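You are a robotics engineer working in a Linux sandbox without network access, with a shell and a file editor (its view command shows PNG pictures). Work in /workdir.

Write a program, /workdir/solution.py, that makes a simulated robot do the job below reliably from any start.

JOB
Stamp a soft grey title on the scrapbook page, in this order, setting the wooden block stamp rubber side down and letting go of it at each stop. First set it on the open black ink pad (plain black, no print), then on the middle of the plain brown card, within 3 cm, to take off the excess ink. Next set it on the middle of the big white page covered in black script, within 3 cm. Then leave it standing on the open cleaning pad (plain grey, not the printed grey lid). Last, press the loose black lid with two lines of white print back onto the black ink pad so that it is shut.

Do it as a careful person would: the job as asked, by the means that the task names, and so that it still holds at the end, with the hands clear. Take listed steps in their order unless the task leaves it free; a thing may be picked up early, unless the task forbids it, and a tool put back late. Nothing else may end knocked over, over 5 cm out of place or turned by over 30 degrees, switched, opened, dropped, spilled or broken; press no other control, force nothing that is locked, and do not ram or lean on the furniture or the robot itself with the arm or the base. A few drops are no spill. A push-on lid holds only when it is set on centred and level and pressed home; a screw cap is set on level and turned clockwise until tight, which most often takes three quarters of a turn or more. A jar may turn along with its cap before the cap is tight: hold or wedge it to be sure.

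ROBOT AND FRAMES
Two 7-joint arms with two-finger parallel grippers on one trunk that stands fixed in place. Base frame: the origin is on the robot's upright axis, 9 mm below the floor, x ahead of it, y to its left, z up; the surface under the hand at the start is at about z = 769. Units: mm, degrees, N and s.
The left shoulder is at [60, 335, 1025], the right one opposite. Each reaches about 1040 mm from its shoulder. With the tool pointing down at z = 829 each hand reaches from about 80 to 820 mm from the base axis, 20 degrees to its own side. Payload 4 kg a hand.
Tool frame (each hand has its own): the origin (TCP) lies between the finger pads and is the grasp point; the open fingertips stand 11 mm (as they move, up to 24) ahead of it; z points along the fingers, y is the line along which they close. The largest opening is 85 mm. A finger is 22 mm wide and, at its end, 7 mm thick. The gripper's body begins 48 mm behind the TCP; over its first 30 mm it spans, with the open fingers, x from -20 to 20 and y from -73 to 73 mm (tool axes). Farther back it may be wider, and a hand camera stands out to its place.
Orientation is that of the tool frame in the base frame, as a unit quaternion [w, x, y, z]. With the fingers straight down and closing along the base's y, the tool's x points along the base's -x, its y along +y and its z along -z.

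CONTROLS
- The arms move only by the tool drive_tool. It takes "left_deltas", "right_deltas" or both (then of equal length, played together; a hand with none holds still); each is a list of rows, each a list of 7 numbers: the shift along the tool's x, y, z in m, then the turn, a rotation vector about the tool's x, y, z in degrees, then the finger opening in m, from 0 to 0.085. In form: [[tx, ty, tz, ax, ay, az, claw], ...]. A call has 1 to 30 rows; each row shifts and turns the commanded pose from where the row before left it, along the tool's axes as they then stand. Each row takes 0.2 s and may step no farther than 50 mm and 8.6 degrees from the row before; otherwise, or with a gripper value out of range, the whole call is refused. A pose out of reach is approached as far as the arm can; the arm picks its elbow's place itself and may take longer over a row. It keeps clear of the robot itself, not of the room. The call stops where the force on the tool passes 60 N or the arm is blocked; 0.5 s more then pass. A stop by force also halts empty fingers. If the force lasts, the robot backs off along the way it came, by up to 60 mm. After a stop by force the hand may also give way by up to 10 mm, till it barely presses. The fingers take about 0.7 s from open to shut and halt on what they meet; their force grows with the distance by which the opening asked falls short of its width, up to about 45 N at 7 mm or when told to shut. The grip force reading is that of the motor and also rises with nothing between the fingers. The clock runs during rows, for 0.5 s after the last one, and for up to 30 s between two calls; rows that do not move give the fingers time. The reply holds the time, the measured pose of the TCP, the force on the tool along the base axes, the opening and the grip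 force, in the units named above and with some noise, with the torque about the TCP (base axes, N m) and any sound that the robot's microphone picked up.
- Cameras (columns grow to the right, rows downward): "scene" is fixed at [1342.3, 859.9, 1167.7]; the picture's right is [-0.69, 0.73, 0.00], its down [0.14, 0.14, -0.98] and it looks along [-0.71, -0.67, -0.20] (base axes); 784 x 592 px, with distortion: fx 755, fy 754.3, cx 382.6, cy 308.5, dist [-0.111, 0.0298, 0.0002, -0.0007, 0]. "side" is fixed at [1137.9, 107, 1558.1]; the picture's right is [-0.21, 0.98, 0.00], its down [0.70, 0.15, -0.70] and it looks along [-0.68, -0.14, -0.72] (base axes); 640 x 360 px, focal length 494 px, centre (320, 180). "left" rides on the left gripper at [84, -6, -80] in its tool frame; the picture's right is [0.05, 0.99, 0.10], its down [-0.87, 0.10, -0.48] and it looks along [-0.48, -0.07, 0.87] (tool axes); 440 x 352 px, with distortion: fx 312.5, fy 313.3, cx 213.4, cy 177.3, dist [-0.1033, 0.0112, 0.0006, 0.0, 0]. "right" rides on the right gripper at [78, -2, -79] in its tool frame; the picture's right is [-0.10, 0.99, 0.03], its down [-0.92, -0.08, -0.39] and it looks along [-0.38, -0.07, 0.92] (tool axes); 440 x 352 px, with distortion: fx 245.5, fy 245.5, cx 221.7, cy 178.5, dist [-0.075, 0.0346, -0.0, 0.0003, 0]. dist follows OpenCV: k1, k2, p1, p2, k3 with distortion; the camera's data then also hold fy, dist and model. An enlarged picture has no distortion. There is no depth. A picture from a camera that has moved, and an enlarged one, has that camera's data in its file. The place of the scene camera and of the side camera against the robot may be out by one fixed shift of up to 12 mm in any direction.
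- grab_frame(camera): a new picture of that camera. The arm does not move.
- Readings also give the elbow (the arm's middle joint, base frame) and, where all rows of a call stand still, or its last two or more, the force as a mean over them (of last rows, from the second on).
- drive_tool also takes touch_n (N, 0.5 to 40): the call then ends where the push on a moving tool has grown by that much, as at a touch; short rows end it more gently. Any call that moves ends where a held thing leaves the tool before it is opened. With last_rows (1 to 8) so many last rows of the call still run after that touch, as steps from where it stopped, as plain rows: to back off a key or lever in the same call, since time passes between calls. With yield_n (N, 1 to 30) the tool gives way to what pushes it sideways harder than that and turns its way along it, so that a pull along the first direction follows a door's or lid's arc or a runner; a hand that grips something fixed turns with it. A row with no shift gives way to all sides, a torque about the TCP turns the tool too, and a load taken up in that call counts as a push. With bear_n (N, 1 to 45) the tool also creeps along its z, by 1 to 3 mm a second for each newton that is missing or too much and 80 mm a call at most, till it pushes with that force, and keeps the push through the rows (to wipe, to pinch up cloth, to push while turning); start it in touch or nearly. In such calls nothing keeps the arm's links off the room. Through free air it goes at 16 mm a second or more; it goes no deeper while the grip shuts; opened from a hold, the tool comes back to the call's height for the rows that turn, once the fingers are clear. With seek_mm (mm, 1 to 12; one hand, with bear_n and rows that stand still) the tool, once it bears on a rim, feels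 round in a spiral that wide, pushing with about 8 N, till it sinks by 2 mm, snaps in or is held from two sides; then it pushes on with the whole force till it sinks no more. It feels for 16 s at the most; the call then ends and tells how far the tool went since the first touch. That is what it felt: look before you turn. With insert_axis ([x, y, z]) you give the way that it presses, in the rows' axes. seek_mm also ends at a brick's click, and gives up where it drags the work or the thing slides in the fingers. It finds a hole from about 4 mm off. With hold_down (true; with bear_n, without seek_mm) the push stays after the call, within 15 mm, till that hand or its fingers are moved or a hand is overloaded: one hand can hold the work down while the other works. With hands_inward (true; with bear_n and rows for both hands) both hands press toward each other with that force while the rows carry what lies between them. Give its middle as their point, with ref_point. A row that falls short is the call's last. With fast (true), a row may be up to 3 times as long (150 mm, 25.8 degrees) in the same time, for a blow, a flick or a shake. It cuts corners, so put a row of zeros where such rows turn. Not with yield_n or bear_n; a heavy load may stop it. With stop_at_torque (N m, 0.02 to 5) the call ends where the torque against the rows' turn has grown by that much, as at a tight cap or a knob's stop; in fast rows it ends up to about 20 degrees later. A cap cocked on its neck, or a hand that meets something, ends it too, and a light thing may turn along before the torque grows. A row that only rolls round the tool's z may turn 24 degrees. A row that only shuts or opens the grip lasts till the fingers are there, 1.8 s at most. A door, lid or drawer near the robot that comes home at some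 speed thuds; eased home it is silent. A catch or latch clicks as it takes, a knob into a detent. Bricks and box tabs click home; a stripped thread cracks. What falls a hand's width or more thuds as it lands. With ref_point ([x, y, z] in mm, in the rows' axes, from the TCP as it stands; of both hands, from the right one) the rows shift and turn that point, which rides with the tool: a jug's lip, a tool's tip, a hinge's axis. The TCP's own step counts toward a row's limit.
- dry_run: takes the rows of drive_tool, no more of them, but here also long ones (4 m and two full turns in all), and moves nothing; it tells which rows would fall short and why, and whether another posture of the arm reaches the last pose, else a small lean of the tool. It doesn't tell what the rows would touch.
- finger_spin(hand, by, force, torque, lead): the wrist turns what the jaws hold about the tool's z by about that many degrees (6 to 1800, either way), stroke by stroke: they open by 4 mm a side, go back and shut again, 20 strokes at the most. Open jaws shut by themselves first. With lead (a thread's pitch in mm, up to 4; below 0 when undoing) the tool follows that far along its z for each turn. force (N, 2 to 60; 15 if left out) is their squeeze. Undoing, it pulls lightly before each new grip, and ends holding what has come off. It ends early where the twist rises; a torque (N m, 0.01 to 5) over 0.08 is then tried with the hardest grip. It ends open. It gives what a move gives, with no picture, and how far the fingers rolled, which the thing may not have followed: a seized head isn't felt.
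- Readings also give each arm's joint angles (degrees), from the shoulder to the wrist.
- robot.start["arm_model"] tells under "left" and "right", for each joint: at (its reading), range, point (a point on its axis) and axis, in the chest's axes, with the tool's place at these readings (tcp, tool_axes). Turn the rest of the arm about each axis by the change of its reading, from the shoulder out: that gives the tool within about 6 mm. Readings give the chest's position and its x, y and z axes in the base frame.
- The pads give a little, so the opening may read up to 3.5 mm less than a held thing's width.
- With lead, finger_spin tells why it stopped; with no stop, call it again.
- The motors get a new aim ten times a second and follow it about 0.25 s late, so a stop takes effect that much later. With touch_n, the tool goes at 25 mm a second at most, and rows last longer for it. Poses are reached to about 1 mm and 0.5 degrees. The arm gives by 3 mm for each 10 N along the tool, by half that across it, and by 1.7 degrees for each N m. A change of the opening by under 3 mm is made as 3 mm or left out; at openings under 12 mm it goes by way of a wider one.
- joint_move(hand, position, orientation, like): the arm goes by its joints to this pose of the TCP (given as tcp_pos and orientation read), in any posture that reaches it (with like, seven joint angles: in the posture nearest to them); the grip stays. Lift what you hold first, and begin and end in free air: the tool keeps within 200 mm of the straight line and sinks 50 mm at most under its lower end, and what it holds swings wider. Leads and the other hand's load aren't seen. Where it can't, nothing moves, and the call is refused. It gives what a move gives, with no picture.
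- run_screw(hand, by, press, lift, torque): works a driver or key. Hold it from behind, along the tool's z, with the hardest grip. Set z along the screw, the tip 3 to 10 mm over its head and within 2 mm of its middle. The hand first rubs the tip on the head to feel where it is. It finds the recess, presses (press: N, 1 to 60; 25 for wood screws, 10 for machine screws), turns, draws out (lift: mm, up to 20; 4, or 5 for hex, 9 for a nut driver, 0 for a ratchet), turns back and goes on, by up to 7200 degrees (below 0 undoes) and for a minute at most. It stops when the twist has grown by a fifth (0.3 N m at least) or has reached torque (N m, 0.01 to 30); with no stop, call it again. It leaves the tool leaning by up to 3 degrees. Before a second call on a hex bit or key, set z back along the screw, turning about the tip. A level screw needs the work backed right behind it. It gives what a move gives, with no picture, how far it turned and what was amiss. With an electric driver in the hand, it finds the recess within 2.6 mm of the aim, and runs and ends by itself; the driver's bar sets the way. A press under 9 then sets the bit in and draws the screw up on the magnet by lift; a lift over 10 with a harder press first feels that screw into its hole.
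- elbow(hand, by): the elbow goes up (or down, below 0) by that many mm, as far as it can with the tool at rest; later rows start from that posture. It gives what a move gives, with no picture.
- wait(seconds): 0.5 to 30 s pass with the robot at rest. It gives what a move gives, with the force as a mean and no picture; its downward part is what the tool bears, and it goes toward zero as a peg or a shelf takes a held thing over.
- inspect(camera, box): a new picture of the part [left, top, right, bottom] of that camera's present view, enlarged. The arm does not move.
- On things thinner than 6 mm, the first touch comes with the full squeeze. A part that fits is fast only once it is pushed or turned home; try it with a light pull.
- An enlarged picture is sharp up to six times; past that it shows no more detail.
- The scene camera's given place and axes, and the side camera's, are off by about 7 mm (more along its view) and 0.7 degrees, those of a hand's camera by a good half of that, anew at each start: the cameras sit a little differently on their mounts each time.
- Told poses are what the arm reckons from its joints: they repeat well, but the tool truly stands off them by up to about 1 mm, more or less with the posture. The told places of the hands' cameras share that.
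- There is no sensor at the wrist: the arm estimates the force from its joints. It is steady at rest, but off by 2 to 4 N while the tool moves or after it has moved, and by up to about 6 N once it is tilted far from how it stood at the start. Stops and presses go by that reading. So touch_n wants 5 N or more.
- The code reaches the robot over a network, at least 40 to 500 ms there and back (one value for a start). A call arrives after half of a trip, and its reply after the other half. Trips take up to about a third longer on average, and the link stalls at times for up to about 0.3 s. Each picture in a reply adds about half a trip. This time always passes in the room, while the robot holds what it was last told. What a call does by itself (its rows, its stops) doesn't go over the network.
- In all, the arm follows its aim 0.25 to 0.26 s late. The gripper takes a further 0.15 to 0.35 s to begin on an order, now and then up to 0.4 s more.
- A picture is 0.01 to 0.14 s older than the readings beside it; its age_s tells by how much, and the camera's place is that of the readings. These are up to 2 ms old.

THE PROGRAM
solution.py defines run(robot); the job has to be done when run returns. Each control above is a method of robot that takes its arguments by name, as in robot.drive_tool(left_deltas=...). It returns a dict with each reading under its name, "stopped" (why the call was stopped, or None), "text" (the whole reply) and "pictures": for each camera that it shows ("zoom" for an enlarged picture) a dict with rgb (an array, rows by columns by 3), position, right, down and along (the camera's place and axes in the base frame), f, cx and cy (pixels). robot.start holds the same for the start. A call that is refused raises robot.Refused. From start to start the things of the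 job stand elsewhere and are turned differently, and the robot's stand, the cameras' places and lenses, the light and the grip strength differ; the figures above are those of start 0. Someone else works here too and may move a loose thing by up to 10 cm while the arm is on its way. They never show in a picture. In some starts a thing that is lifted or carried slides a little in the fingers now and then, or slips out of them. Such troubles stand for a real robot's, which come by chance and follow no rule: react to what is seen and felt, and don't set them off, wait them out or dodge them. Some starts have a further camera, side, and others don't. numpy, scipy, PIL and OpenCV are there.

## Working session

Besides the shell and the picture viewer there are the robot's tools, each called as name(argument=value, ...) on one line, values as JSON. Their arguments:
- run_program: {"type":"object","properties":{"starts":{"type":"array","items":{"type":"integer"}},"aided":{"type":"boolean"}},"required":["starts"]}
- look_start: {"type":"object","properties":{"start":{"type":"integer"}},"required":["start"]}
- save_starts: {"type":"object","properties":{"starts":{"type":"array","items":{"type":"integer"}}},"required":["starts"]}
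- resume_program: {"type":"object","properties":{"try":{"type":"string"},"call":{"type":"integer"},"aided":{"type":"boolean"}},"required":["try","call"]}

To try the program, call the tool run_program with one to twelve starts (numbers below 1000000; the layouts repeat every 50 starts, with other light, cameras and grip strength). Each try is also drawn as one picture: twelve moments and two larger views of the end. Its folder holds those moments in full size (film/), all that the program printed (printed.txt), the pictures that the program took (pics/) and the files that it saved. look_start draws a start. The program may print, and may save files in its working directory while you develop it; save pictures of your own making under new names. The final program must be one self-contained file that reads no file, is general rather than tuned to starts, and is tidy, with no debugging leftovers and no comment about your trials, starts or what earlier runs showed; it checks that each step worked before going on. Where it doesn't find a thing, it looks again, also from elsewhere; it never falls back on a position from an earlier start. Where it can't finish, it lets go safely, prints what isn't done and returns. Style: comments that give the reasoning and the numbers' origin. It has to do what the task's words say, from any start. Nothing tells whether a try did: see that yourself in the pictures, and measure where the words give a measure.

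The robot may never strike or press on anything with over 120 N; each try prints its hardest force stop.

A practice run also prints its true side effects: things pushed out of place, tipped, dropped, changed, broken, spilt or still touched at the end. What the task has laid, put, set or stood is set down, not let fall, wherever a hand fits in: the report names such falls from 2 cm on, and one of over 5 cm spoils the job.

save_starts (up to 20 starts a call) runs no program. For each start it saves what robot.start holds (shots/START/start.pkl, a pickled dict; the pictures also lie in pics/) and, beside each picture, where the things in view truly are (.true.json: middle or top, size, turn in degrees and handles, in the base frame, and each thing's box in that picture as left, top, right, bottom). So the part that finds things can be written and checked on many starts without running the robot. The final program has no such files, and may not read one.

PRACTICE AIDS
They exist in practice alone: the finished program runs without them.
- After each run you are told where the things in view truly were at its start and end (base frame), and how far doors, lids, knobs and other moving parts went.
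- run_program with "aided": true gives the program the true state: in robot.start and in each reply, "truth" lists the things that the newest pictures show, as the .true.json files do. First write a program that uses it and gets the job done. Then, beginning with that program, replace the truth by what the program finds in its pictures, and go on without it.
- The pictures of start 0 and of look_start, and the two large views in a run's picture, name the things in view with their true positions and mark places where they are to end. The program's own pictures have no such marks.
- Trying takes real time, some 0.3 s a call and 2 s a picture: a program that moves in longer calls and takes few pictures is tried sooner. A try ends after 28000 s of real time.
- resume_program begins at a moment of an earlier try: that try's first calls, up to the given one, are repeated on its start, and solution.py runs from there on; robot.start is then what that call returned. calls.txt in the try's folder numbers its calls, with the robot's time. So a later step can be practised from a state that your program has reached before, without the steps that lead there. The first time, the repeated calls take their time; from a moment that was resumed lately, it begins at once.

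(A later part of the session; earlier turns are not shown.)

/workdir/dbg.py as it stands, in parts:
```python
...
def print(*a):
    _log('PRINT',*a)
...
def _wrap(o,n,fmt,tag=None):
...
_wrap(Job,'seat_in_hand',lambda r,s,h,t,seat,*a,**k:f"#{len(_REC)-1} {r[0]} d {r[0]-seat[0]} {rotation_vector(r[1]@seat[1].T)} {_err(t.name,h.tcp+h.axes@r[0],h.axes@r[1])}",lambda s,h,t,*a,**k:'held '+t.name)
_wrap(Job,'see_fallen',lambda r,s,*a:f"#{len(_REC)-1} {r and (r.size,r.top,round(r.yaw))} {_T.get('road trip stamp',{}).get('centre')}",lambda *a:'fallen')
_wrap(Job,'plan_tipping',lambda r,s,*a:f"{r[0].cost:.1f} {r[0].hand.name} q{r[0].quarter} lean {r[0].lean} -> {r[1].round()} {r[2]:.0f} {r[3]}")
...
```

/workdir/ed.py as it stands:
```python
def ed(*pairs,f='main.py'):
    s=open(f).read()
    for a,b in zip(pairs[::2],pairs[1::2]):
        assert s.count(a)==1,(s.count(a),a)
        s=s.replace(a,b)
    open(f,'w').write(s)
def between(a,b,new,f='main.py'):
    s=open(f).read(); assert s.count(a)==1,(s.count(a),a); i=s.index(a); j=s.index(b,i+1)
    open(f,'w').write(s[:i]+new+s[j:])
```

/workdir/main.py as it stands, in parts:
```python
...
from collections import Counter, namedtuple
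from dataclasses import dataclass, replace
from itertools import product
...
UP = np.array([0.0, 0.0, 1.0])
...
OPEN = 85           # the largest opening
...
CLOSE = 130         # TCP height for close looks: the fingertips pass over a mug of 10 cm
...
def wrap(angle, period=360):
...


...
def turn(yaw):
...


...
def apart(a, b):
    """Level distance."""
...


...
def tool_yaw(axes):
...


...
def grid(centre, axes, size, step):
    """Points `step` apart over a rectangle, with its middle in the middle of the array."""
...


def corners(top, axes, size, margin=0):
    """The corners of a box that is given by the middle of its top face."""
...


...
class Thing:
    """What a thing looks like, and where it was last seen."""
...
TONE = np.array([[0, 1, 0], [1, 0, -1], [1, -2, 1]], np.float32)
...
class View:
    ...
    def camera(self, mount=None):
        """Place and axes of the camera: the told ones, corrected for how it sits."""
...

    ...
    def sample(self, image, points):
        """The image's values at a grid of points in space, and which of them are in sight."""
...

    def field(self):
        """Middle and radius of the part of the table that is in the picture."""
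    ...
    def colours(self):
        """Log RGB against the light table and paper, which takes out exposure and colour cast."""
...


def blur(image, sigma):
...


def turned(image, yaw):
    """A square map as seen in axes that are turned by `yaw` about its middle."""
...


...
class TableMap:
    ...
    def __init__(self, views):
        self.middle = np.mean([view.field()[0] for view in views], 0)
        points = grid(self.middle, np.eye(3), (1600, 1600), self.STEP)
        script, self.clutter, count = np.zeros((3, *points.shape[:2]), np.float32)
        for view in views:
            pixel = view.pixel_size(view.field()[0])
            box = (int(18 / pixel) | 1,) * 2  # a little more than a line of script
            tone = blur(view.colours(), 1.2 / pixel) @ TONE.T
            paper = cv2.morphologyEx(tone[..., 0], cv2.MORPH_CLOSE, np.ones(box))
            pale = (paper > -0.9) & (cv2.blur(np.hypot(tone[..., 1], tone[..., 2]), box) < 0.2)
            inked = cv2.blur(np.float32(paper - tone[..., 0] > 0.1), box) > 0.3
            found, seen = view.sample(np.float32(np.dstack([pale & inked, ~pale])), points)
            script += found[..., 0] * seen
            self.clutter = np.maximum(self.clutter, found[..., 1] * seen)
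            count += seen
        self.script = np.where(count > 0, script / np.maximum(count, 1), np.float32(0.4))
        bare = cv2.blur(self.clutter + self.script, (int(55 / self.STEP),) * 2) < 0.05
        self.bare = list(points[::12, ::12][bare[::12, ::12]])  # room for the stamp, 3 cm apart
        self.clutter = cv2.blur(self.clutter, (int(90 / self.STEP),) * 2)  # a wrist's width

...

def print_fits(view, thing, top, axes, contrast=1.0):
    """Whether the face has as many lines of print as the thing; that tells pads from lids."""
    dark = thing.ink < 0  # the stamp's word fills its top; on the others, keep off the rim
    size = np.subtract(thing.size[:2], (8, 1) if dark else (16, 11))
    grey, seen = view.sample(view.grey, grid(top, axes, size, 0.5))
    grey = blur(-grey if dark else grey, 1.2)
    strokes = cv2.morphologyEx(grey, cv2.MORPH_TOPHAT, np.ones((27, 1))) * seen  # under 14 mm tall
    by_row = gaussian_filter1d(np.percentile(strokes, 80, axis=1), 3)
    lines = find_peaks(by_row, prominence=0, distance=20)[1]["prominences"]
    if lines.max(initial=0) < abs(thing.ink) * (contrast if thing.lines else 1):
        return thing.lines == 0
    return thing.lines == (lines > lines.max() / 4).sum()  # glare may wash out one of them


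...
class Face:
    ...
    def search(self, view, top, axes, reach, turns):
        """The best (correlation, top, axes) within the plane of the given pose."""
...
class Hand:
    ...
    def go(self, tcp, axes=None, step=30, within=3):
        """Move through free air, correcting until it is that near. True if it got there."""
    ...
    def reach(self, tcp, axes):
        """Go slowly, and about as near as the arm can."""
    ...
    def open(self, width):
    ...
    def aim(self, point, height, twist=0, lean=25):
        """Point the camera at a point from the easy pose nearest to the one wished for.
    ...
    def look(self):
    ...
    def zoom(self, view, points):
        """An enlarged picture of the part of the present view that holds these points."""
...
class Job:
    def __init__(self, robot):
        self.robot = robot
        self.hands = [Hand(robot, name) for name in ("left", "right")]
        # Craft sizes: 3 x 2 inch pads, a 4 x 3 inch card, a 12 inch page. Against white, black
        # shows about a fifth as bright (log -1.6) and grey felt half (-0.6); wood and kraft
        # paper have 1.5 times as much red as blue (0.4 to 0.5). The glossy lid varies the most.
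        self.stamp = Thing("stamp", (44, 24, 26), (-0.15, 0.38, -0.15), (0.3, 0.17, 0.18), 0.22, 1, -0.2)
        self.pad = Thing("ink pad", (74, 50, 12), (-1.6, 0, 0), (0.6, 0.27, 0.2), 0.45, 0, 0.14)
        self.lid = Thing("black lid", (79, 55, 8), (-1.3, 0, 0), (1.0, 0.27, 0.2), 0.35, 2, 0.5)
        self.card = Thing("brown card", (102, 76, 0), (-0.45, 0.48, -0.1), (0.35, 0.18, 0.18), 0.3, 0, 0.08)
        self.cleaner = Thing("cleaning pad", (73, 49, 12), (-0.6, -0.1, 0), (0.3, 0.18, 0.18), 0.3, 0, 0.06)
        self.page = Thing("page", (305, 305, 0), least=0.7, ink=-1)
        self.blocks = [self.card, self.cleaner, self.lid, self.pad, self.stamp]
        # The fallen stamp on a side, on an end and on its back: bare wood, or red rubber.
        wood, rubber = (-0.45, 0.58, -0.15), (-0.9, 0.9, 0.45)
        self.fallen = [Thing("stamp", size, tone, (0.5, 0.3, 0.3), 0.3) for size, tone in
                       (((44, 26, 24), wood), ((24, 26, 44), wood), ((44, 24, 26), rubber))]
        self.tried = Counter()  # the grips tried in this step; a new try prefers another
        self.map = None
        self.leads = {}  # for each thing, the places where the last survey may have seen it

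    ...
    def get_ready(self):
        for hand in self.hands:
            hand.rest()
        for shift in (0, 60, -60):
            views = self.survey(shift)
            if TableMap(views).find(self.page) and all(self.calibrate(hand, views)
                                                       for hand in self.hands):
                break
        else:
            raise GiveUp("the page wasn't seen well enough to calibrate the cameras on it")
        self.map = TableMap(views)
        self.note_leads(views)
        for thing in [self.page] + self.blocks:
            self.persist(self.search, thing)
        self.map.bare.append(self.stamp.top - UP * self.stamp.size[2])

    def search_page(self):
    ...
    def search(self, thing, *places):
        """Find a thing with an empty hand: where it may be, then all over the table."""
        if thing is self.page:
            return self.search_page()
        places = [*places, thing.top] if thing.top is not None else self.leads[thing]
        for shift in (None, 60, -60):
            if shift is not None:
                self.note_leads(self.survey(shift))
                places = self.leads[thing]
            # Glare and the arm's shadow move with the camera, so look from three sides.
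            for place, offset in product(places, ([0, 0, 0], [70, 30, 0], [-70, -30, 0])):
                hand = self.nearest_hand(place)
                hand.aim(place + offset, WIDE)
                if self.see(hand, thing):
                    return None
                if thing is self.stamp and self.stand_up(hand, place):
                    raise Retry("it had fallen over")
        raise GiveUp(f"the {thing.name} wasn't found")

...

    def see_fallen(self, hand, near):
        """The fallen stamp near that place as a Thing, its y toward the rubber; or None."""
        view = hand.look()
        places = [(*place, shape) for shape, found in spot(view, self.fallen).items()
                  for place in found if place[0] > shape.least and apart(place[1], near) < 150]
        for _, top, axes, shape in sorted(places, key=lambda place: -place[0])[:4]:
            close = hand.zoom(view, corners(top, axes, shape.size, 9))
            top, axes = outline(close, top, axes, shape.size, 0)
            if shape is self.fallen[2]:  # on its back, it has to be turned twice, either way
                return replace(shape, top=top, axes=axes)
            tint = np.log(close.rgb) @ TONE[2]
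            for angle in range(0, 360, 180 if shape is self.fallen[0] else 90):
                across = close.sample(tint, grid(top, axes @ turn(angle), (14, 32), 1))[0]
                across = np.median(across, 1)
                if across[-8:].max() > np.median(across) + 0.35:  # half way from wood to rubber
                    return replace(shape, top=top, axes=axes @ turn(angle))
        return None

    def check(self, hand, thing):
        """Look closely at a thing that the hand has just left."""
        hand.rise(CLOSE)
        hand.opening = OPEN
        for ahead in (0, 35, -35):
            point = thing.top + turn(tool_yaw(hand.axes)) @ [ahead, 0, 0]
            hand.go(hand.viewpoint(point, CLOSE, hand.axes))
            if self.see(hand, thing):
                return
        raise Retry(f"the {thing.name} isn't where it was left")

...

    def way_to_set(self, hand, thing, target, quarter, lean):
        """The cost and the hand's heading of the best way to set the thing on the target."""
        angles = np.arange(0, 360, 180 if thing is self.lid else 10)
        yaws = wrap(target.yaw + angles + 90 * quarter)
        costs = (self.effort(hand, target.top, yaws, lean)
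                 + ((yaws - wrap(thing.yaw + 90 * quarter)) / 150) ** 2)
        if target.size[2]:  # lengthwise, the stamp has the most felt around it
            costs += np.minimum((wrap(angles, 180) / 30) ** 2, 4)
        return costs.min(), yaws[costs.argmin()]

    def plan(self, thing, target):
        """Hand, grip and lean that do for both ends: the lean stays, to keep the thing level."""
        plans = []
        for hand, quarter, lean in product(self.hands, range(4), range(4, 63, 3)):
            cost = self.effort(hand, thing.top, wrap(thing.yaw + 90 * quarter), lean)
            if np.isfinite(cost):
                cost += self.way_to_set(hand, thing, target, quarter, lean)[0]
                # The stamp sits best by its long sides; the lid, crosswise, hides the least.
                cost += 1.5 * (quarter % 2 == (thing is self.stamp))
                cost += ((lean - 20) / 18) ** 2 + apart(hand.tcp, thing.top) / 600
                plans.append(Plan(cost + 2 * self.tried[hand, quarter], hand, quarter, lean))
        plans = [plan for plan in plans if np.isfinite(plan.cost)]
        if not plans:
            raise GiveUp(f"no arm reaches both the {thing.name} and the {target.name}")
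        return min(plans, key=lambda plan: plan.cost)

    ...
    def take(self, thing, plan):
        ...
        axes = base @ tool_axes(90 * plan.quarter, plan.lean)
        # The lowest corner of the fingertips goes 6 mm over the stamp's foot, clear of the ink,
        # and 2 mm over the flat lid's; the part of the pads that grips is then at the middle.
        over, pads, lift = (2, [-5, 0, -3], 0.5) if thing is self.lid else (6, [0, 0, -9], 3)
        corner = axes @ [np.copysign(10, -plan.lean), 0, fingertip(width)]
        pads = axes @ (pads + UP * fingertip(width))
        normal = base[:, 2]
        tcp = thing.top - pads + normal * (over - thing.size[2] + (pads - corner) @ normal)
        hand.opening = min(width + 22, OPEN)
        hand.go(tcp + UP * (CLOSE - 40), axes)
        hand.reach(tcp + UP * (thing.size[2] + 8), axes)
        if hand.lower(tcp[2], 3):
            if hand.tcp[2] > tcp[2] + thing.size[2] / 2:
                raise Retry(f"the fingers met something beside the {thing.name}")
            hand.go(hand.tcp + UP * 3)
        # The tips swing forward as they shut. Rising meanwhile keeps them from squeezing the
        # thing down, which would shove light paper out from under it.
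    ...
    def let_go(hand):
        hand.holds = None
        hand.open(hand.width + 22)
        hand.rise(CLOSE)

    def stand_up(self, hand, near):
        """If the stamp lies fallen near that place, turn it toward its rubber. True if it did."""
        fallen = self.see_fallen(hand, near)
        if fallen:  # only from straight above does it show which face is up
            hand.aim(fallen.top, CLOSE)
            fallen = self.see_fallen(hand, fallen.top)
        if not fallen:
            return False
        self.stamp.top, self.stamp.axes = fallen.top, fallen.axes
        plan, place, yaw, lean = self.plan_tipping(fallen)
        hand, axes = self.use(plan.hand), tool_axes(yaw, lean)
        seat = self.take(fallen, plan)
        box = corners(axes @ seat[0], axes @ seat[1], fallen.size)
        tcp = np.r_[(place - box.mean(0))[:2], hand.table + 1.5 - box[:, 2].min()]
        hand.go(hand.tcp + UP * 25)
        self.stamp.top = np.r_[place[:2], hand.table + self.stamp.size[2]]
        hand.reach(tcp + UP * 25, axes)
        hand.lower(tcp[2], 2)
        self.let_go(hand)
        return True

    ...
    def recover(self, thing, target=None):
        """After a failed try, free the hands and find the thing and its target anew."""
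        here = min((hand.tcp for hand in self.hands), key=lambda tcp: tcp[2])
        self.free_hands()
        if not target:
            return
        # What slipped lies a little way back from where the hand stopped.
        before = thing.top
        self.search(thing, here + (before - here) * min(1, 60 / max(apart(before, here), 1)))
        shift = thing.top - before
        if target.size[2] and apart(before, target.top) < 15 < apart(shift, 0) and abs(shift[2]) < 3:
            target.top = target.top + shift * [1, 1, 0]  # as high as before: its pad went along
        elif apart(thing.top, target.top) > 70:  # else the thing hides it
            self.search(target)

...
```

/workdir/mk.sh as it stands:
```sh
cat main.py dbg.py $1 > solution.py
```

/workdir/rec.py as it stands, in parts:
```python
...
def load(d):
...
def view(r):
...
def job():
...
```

View /workdir/o.png

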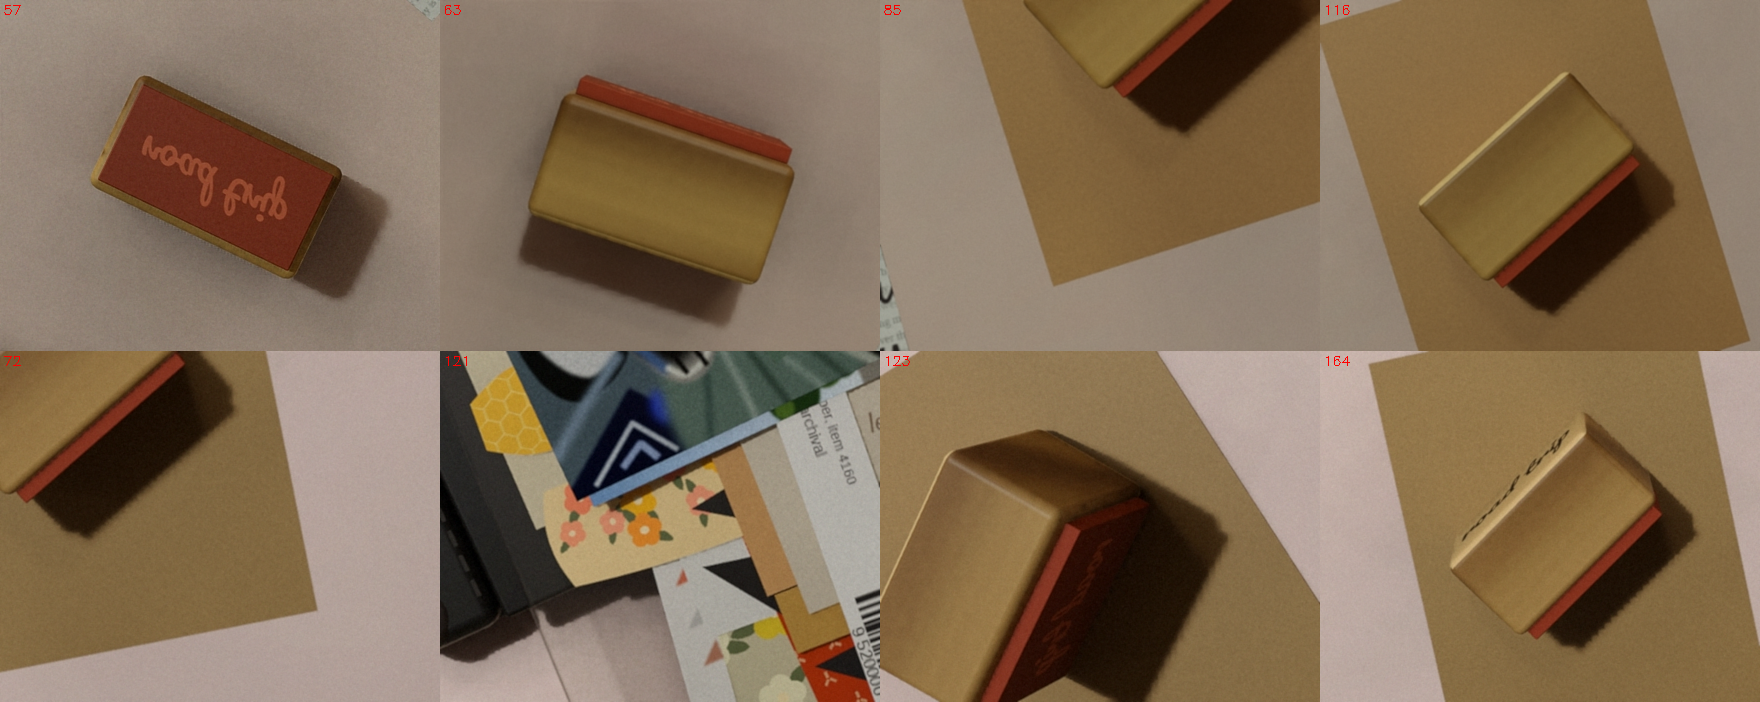

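```bash
cd /workdir && cat > e.py <<'E'
from ed import *
between('''    def see_fallen(''','''    def check(self''','')
between('''        # The fallen stamp on a side, on''','''        self.tried =''','')
ed('''def print_fits(''','''def spot_fallen(view, stamp, near):
    """The stamp where it has fallen near that place, as a Thing with y toward its rubber; or None.

    Its wood is as brown as the card, so go by the rubber, which has over twice as much red as
    green: a strip of 3 mm along the wood, or a whole face where the stamp lies on its back.
    """
    light, warmth, tint = cv2.split(blur(view.colours(), 0.6) @ TONE.T)
    kinds = np.dstack([np.clip(np.minimum((warmth + tint - 0.7) / 0.6, tint / 0.3), 0, 1),
                       (light > -1.3) & (warmth > 0.25) & (tint < 0.1)])

    def share(image, x, y, columns, rows):
        return np.roll(cv2.blur(image, (columns, rows)), (-y, -x), (0, 1))

    (length, width, height), best, fallen = stamp.size, 0.4, None
    for size in ((length, height, width), (width, height, length), stamp.size):
        middle, span = np.r_[near[:2], view.hand.table + size[2]], size[0] - 3
        image, seen = view.sample(kinds, grid(middle, np.eye(3), (300, 300), 1))
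        for yaw in range(0, 360, 4):
            red, wood = cv2.split(turned(image * seen[..., None], yaw))
            if size == stamp.size:
                y, rows, scores = 0, width - 3, 1 - share(red, 0, width // 2 + 2, span, 3)
            else:
                y, rows, scores = height // 2 - 2, 3, share(wood, 0, -2, span, height - 7)
            scores *= share(red, 0, y, span, rows) * (1 - share(red, 0, y - rows // 2 - 4, span, 3))
            for end in (-1, 1):
                scores *= 1 - share(red, end * (span // 2 + 4), y, 5, rows)
            _, score, _, at = cv2.minMaxLoc(scores)
            if score > best:
                top = middle + turn(yaw) @ np.r_[np.subtract(at, len(red) // 2), 0]
                best, fallen = score, Thing(stamp.name, size, top=top, axes=turn(yaw))
    SC.append(best)
    return fallen
SC=[]

def print_fits(''','import dataclass, replace','import dataclass',
'''        fallen = self.see_fallen(hand, near)
        if fallen:  # only from straight above does it show which face is up
            hand.aim(fallen.top, CLOSE)
            fallen = self.see_fallen(hand, fallen.top)
        if not fallen:
            return False
''','''        glimpse = spot_fallen(hand.look(), self.stamp, near)
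        if not glimpse:
            return False
        hand.aim(glimpse.top, CLOSE)  # only from straight above does it show which face is up
        fallen = spot_fallen(hand.look(), self.stamp, glimpse.top)
        if not fallen or apart(fallen.top, glimpse.top) > 40:
            return False
''','''        self.stamp.top = np.r_[place[:2], hand.table + self.stamp.size[2]]
        hand.reach(tcp + UP * 25, axes)
''','''        hand.reach(tcp + UP * 22, axes)
        self.stamp.top = np.r_[place[:2], hand.table + self.stamp.size[2]]
''','hand.go(hand.tcp + UP * 25)','hand.go(hand.tcp + UP * 22)',
'''    def way_to_set(''','''    def crowded(self, thing, quarter):
        """Whether an open finger would come down on a pad or the lid beside the thing."""
        half = thing.size[1 - quarter % 2] / 2
        tips = [(x, side * (half + y), 0) for x, y, side in product((-12, 0, 12), (4, 18), (-1, 1))]
        tips = thing.top + np.array(tips) @ turn(thing.yaw + 90 * quarter).T
        return any((2 * abs((tips - other.top) @ other.axes) - 5 < other.size)[:, :2].all(1).any()
                   for other in (self.pad, self.cleaner, self.lid)
                   if other is not thing and other.top[2] > thing.top[2] - thing.size[2] + 4)

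    def way_to_set(''','''                cost += 1.5 * (quarter % 2 == (thing is self.stamp))
''','''                cost += 1.5 * (quarter % 2 == (thing is self.stamp)) + 8 * self.crowded(thing, quarter)
''','hand.opening = min(width + 22, OPEN)','hand.opening = min(width + 16, OPEN)','hand.open(hand.width + 22)','hand.open(hand.width + 16)',
'''        self.map.bare.append(self.stamp.top - UP * self.stamp.size[2])
''','''        self.map.bare.append(self.stamp.top - UP * self.stamp.size[2])  # once it is taken
''','(int(55 / self.STEP),) * 2) < 0.05','(int(65 / self.STEP),) * 2) < 0.02')
ed("_wrap(Job,'see_fallen'","_wrap(_G,'spot_fallen'",f='dbg.py')
E
python3 e.py; cat > t1.py <<'E'
from rec import *
from main import *
import main
from multiprocessing import Pool
J=job()
def f(r):
    v=view(r); t=r['T'].get('road trip stamp')
    if not t: return
    c=np.array(t['centre']); vis=v.sample(v.grey,grid(c,np.eye(3),(30,30),5))[1].mean()
    near=c+[40,-50,0] if vis>.9 else v.field()[0]
    q=spot_fallen(v,J.stamp,near); ang=np.degrees(np.arctan2(apart(v.camera()[0],c),v.camera()[0][2]-c[2]))
    if t['tilt']<40 or vis<=.9: return q and f"FP{r['i']}:{SC[-1]:.2f} {q.size[2]} d{apart(q.top,c):.0f} a{ang:.0f} t{t['tilt']}"
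    if not q: return f"MISS{r['i']} a{ang:.0f}"
    return f"{SC[-1]:.2f}/{q.size[2]}/{apart(q.top,c):.0f}/{wrap(q.yaw-t['yaw'],180):.0f}"+(f"a{ang:.0f}" if ang>20 else '')
for d in ('017_start28','017_start10','016_start14'):
    print(*[x for x in Pool(4).map(f,[r for r in load(d) if not r['zoom'] and not r['holds']][:90]) if x],sep=' | ')
E
python3 t1.py
```

```text
FP3:0.43 26 d600 a54 t0 | FP4:0.72 26 d625 a47 t0 | FP7:0.60 44 d691 a50 t0 | FP26:0.50 44 d588 a52 t0 | 0.52/24/1/-2 | 0.47/24/1/-2 | 0.45/24/1/-2 | 0.71/24/1/-2 | 0.89/24/2/-1 | 0.95/26/1/-1a32 | 0.88/26/2/-1 | 0.88/26/2/-1 | 0.91/26/2/-1 | 0.45/24/1/2 | 0.44/24/1/2 | 0.81/24/1/2 | 0.88/26/2/1 | 0.87/26/2/1 | 0.93/26/2/1 | 0.66/24/2/1 | 0.65/24/1/1 | 0.88/24/2/1 | MISS78 a34 | 0.92/24/3/0 | 0.92/24/3/0 | 0.83/44/186/28 | 0.84/44/186/28 | 0.94/24/2/0 | 0.94/24/2/0 | FP101:0.68 26 d858 a60 t90 | FP102:0.53 26 d913 a68 t90 | 0.93/24/2/0 | FP106:0.71 26 d243 a26 t90 | 0.93/24/3/0 | 0.92/24/3/0 | 0.93/24/3/0 | MISS117 a35 | MISS119 a35 | MISS123 a34 | MISS125 a34 | FP128:0.60 26 d676 a52 t90 | FP129:0.50 26 d730 a64 t90 | 0.90/24/3/-1a23 | 0.42/44/13/-5a23 | FP133:0.52 26 d394 a32 t90 | 0.81/24/2/3 | 0.80/24/2/3 | 0.88/24/1/-1 | 0.50/24/1/-1
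FP2:0.49 26 d501 a33 t0 | 0.57/24/0/-2 | MISS37 a5 | MISS39 a5 | 0.73/24/1/-2 | 0.68/24/4/-7a29 | 0.83/24/1/-3 | 0.81/24/1/-3 | 0.89/24/1/1 | 0.82/24/0/2 | 0.93/24/2/2 | MISS57 a5 | MISS59 a5 | 0.78/24/0/-2 | MISS65 a33 | 0.89/26/227/60 | 0.88/26/227/60 | 0.80/24/2/0 | 0.81/24/2/0 | 0.91/24/3/0 | 0.91/24/3/0 | 0.83/24/2/0 | 0.90/24/2/0 | 0.90/24/2/0 | 0.81/24/2/0 | 0.81/24/2/0 | 0.91/24/2/0 | 0.89/24/2/0 | 0.88/24/4/0a29 | 0.91/24/4/0a29 | 0.85/44/25/8a40 | 0.90/24/2/1 | 0.90/24/2/1 | 0.83/24/2/1 | 0.84/24/2/1 | 0.90/24/2/1 | 0.90/24/2/1 | 0.80/24/2/1 | 0.88/24/2/1 | 0.88/24/2/1 | 0.82/24/2/1 | 0.82/24/2/1 | 0.91/24/1/1
FP3:0.80 44 d575 a52 t0 | FP5:0.43 44 d510 a46 t0 | FP26:0.73 44 d641 a55 t0
```

```bash
cd /workdir && cat > e.py <<'E'
from ed import *
ed('''    SC.append(best)
    return fallen
SC=[]
''','''    return fallen

''','(warmth + tint - 0.7) / 0.6','(warmth + tint - 0.6) / 0.5',
'''        image, seen = view.sample(kinds, grid(middle, np.eye(3), (300, 300), 1))
''','''        points = grid(middle, np.eye(3), (240, 240), 1)
        image, seen = view.sample(kinds, points)
        seen &= apart(points, middle) < 120  # farther off, scraps of red paper could pass for it
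''','def spot_fallen(view, stamp, near):','def spot_fallen(hand, stamp, near):',
'''    light, warmth, tint = cv2.split(''','''    view = hand.zoom(hand.look(), corners(near, turn(tool_yaw(hand.axes)), (220, 220, 0)))
    light, warmth, tint = cv2.split(''','view.hand.table + size[2]], size[0] - 3','hand.table + size[2]], size[0] - 3',
'spot_fallen(hand.look(), self.stamp, near)','spot_fallen(hand, self.stamp, near)','spot_fallen(hand.look(), self.stamp, glimpse.top)','spot_fallen(hand, self.stamp, glimpse.top)',
'if thing is self.stamp and self.stand_up(hand, place):','if thing is self.stamp and shift is None and self.stand_up(hand, place):',
'for place, offset in product(places, ([0, 0, 0], [70, 30, 0], [-70, -30, 0])):','for offset, place in product(([0, 0, 0], [80, 30, 0], [-80, -30, 0]), places):',
'''        # What slipped lies a little way back from where the hand stopped.
        before = thing.top
        self.search(thing, here + (before - here) * min(1, 60 / max(apart(before, here), 1)))
''','''        # What slipped lies some way back from where the hand stopped.
        before, way = thing.top, apart(thing.top, here)
        self.search(thing, *(before + (here - before) * [1, 1, 0] * (1 - back / way)
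                             for back in (50, 150) if back < way))
''')
E
python3 e.py; cp x1.py x_topple.py; sh mk.sh; git init -q 2>/dev/null; cp main.py main_v2.py
```

```text
(no output)
```

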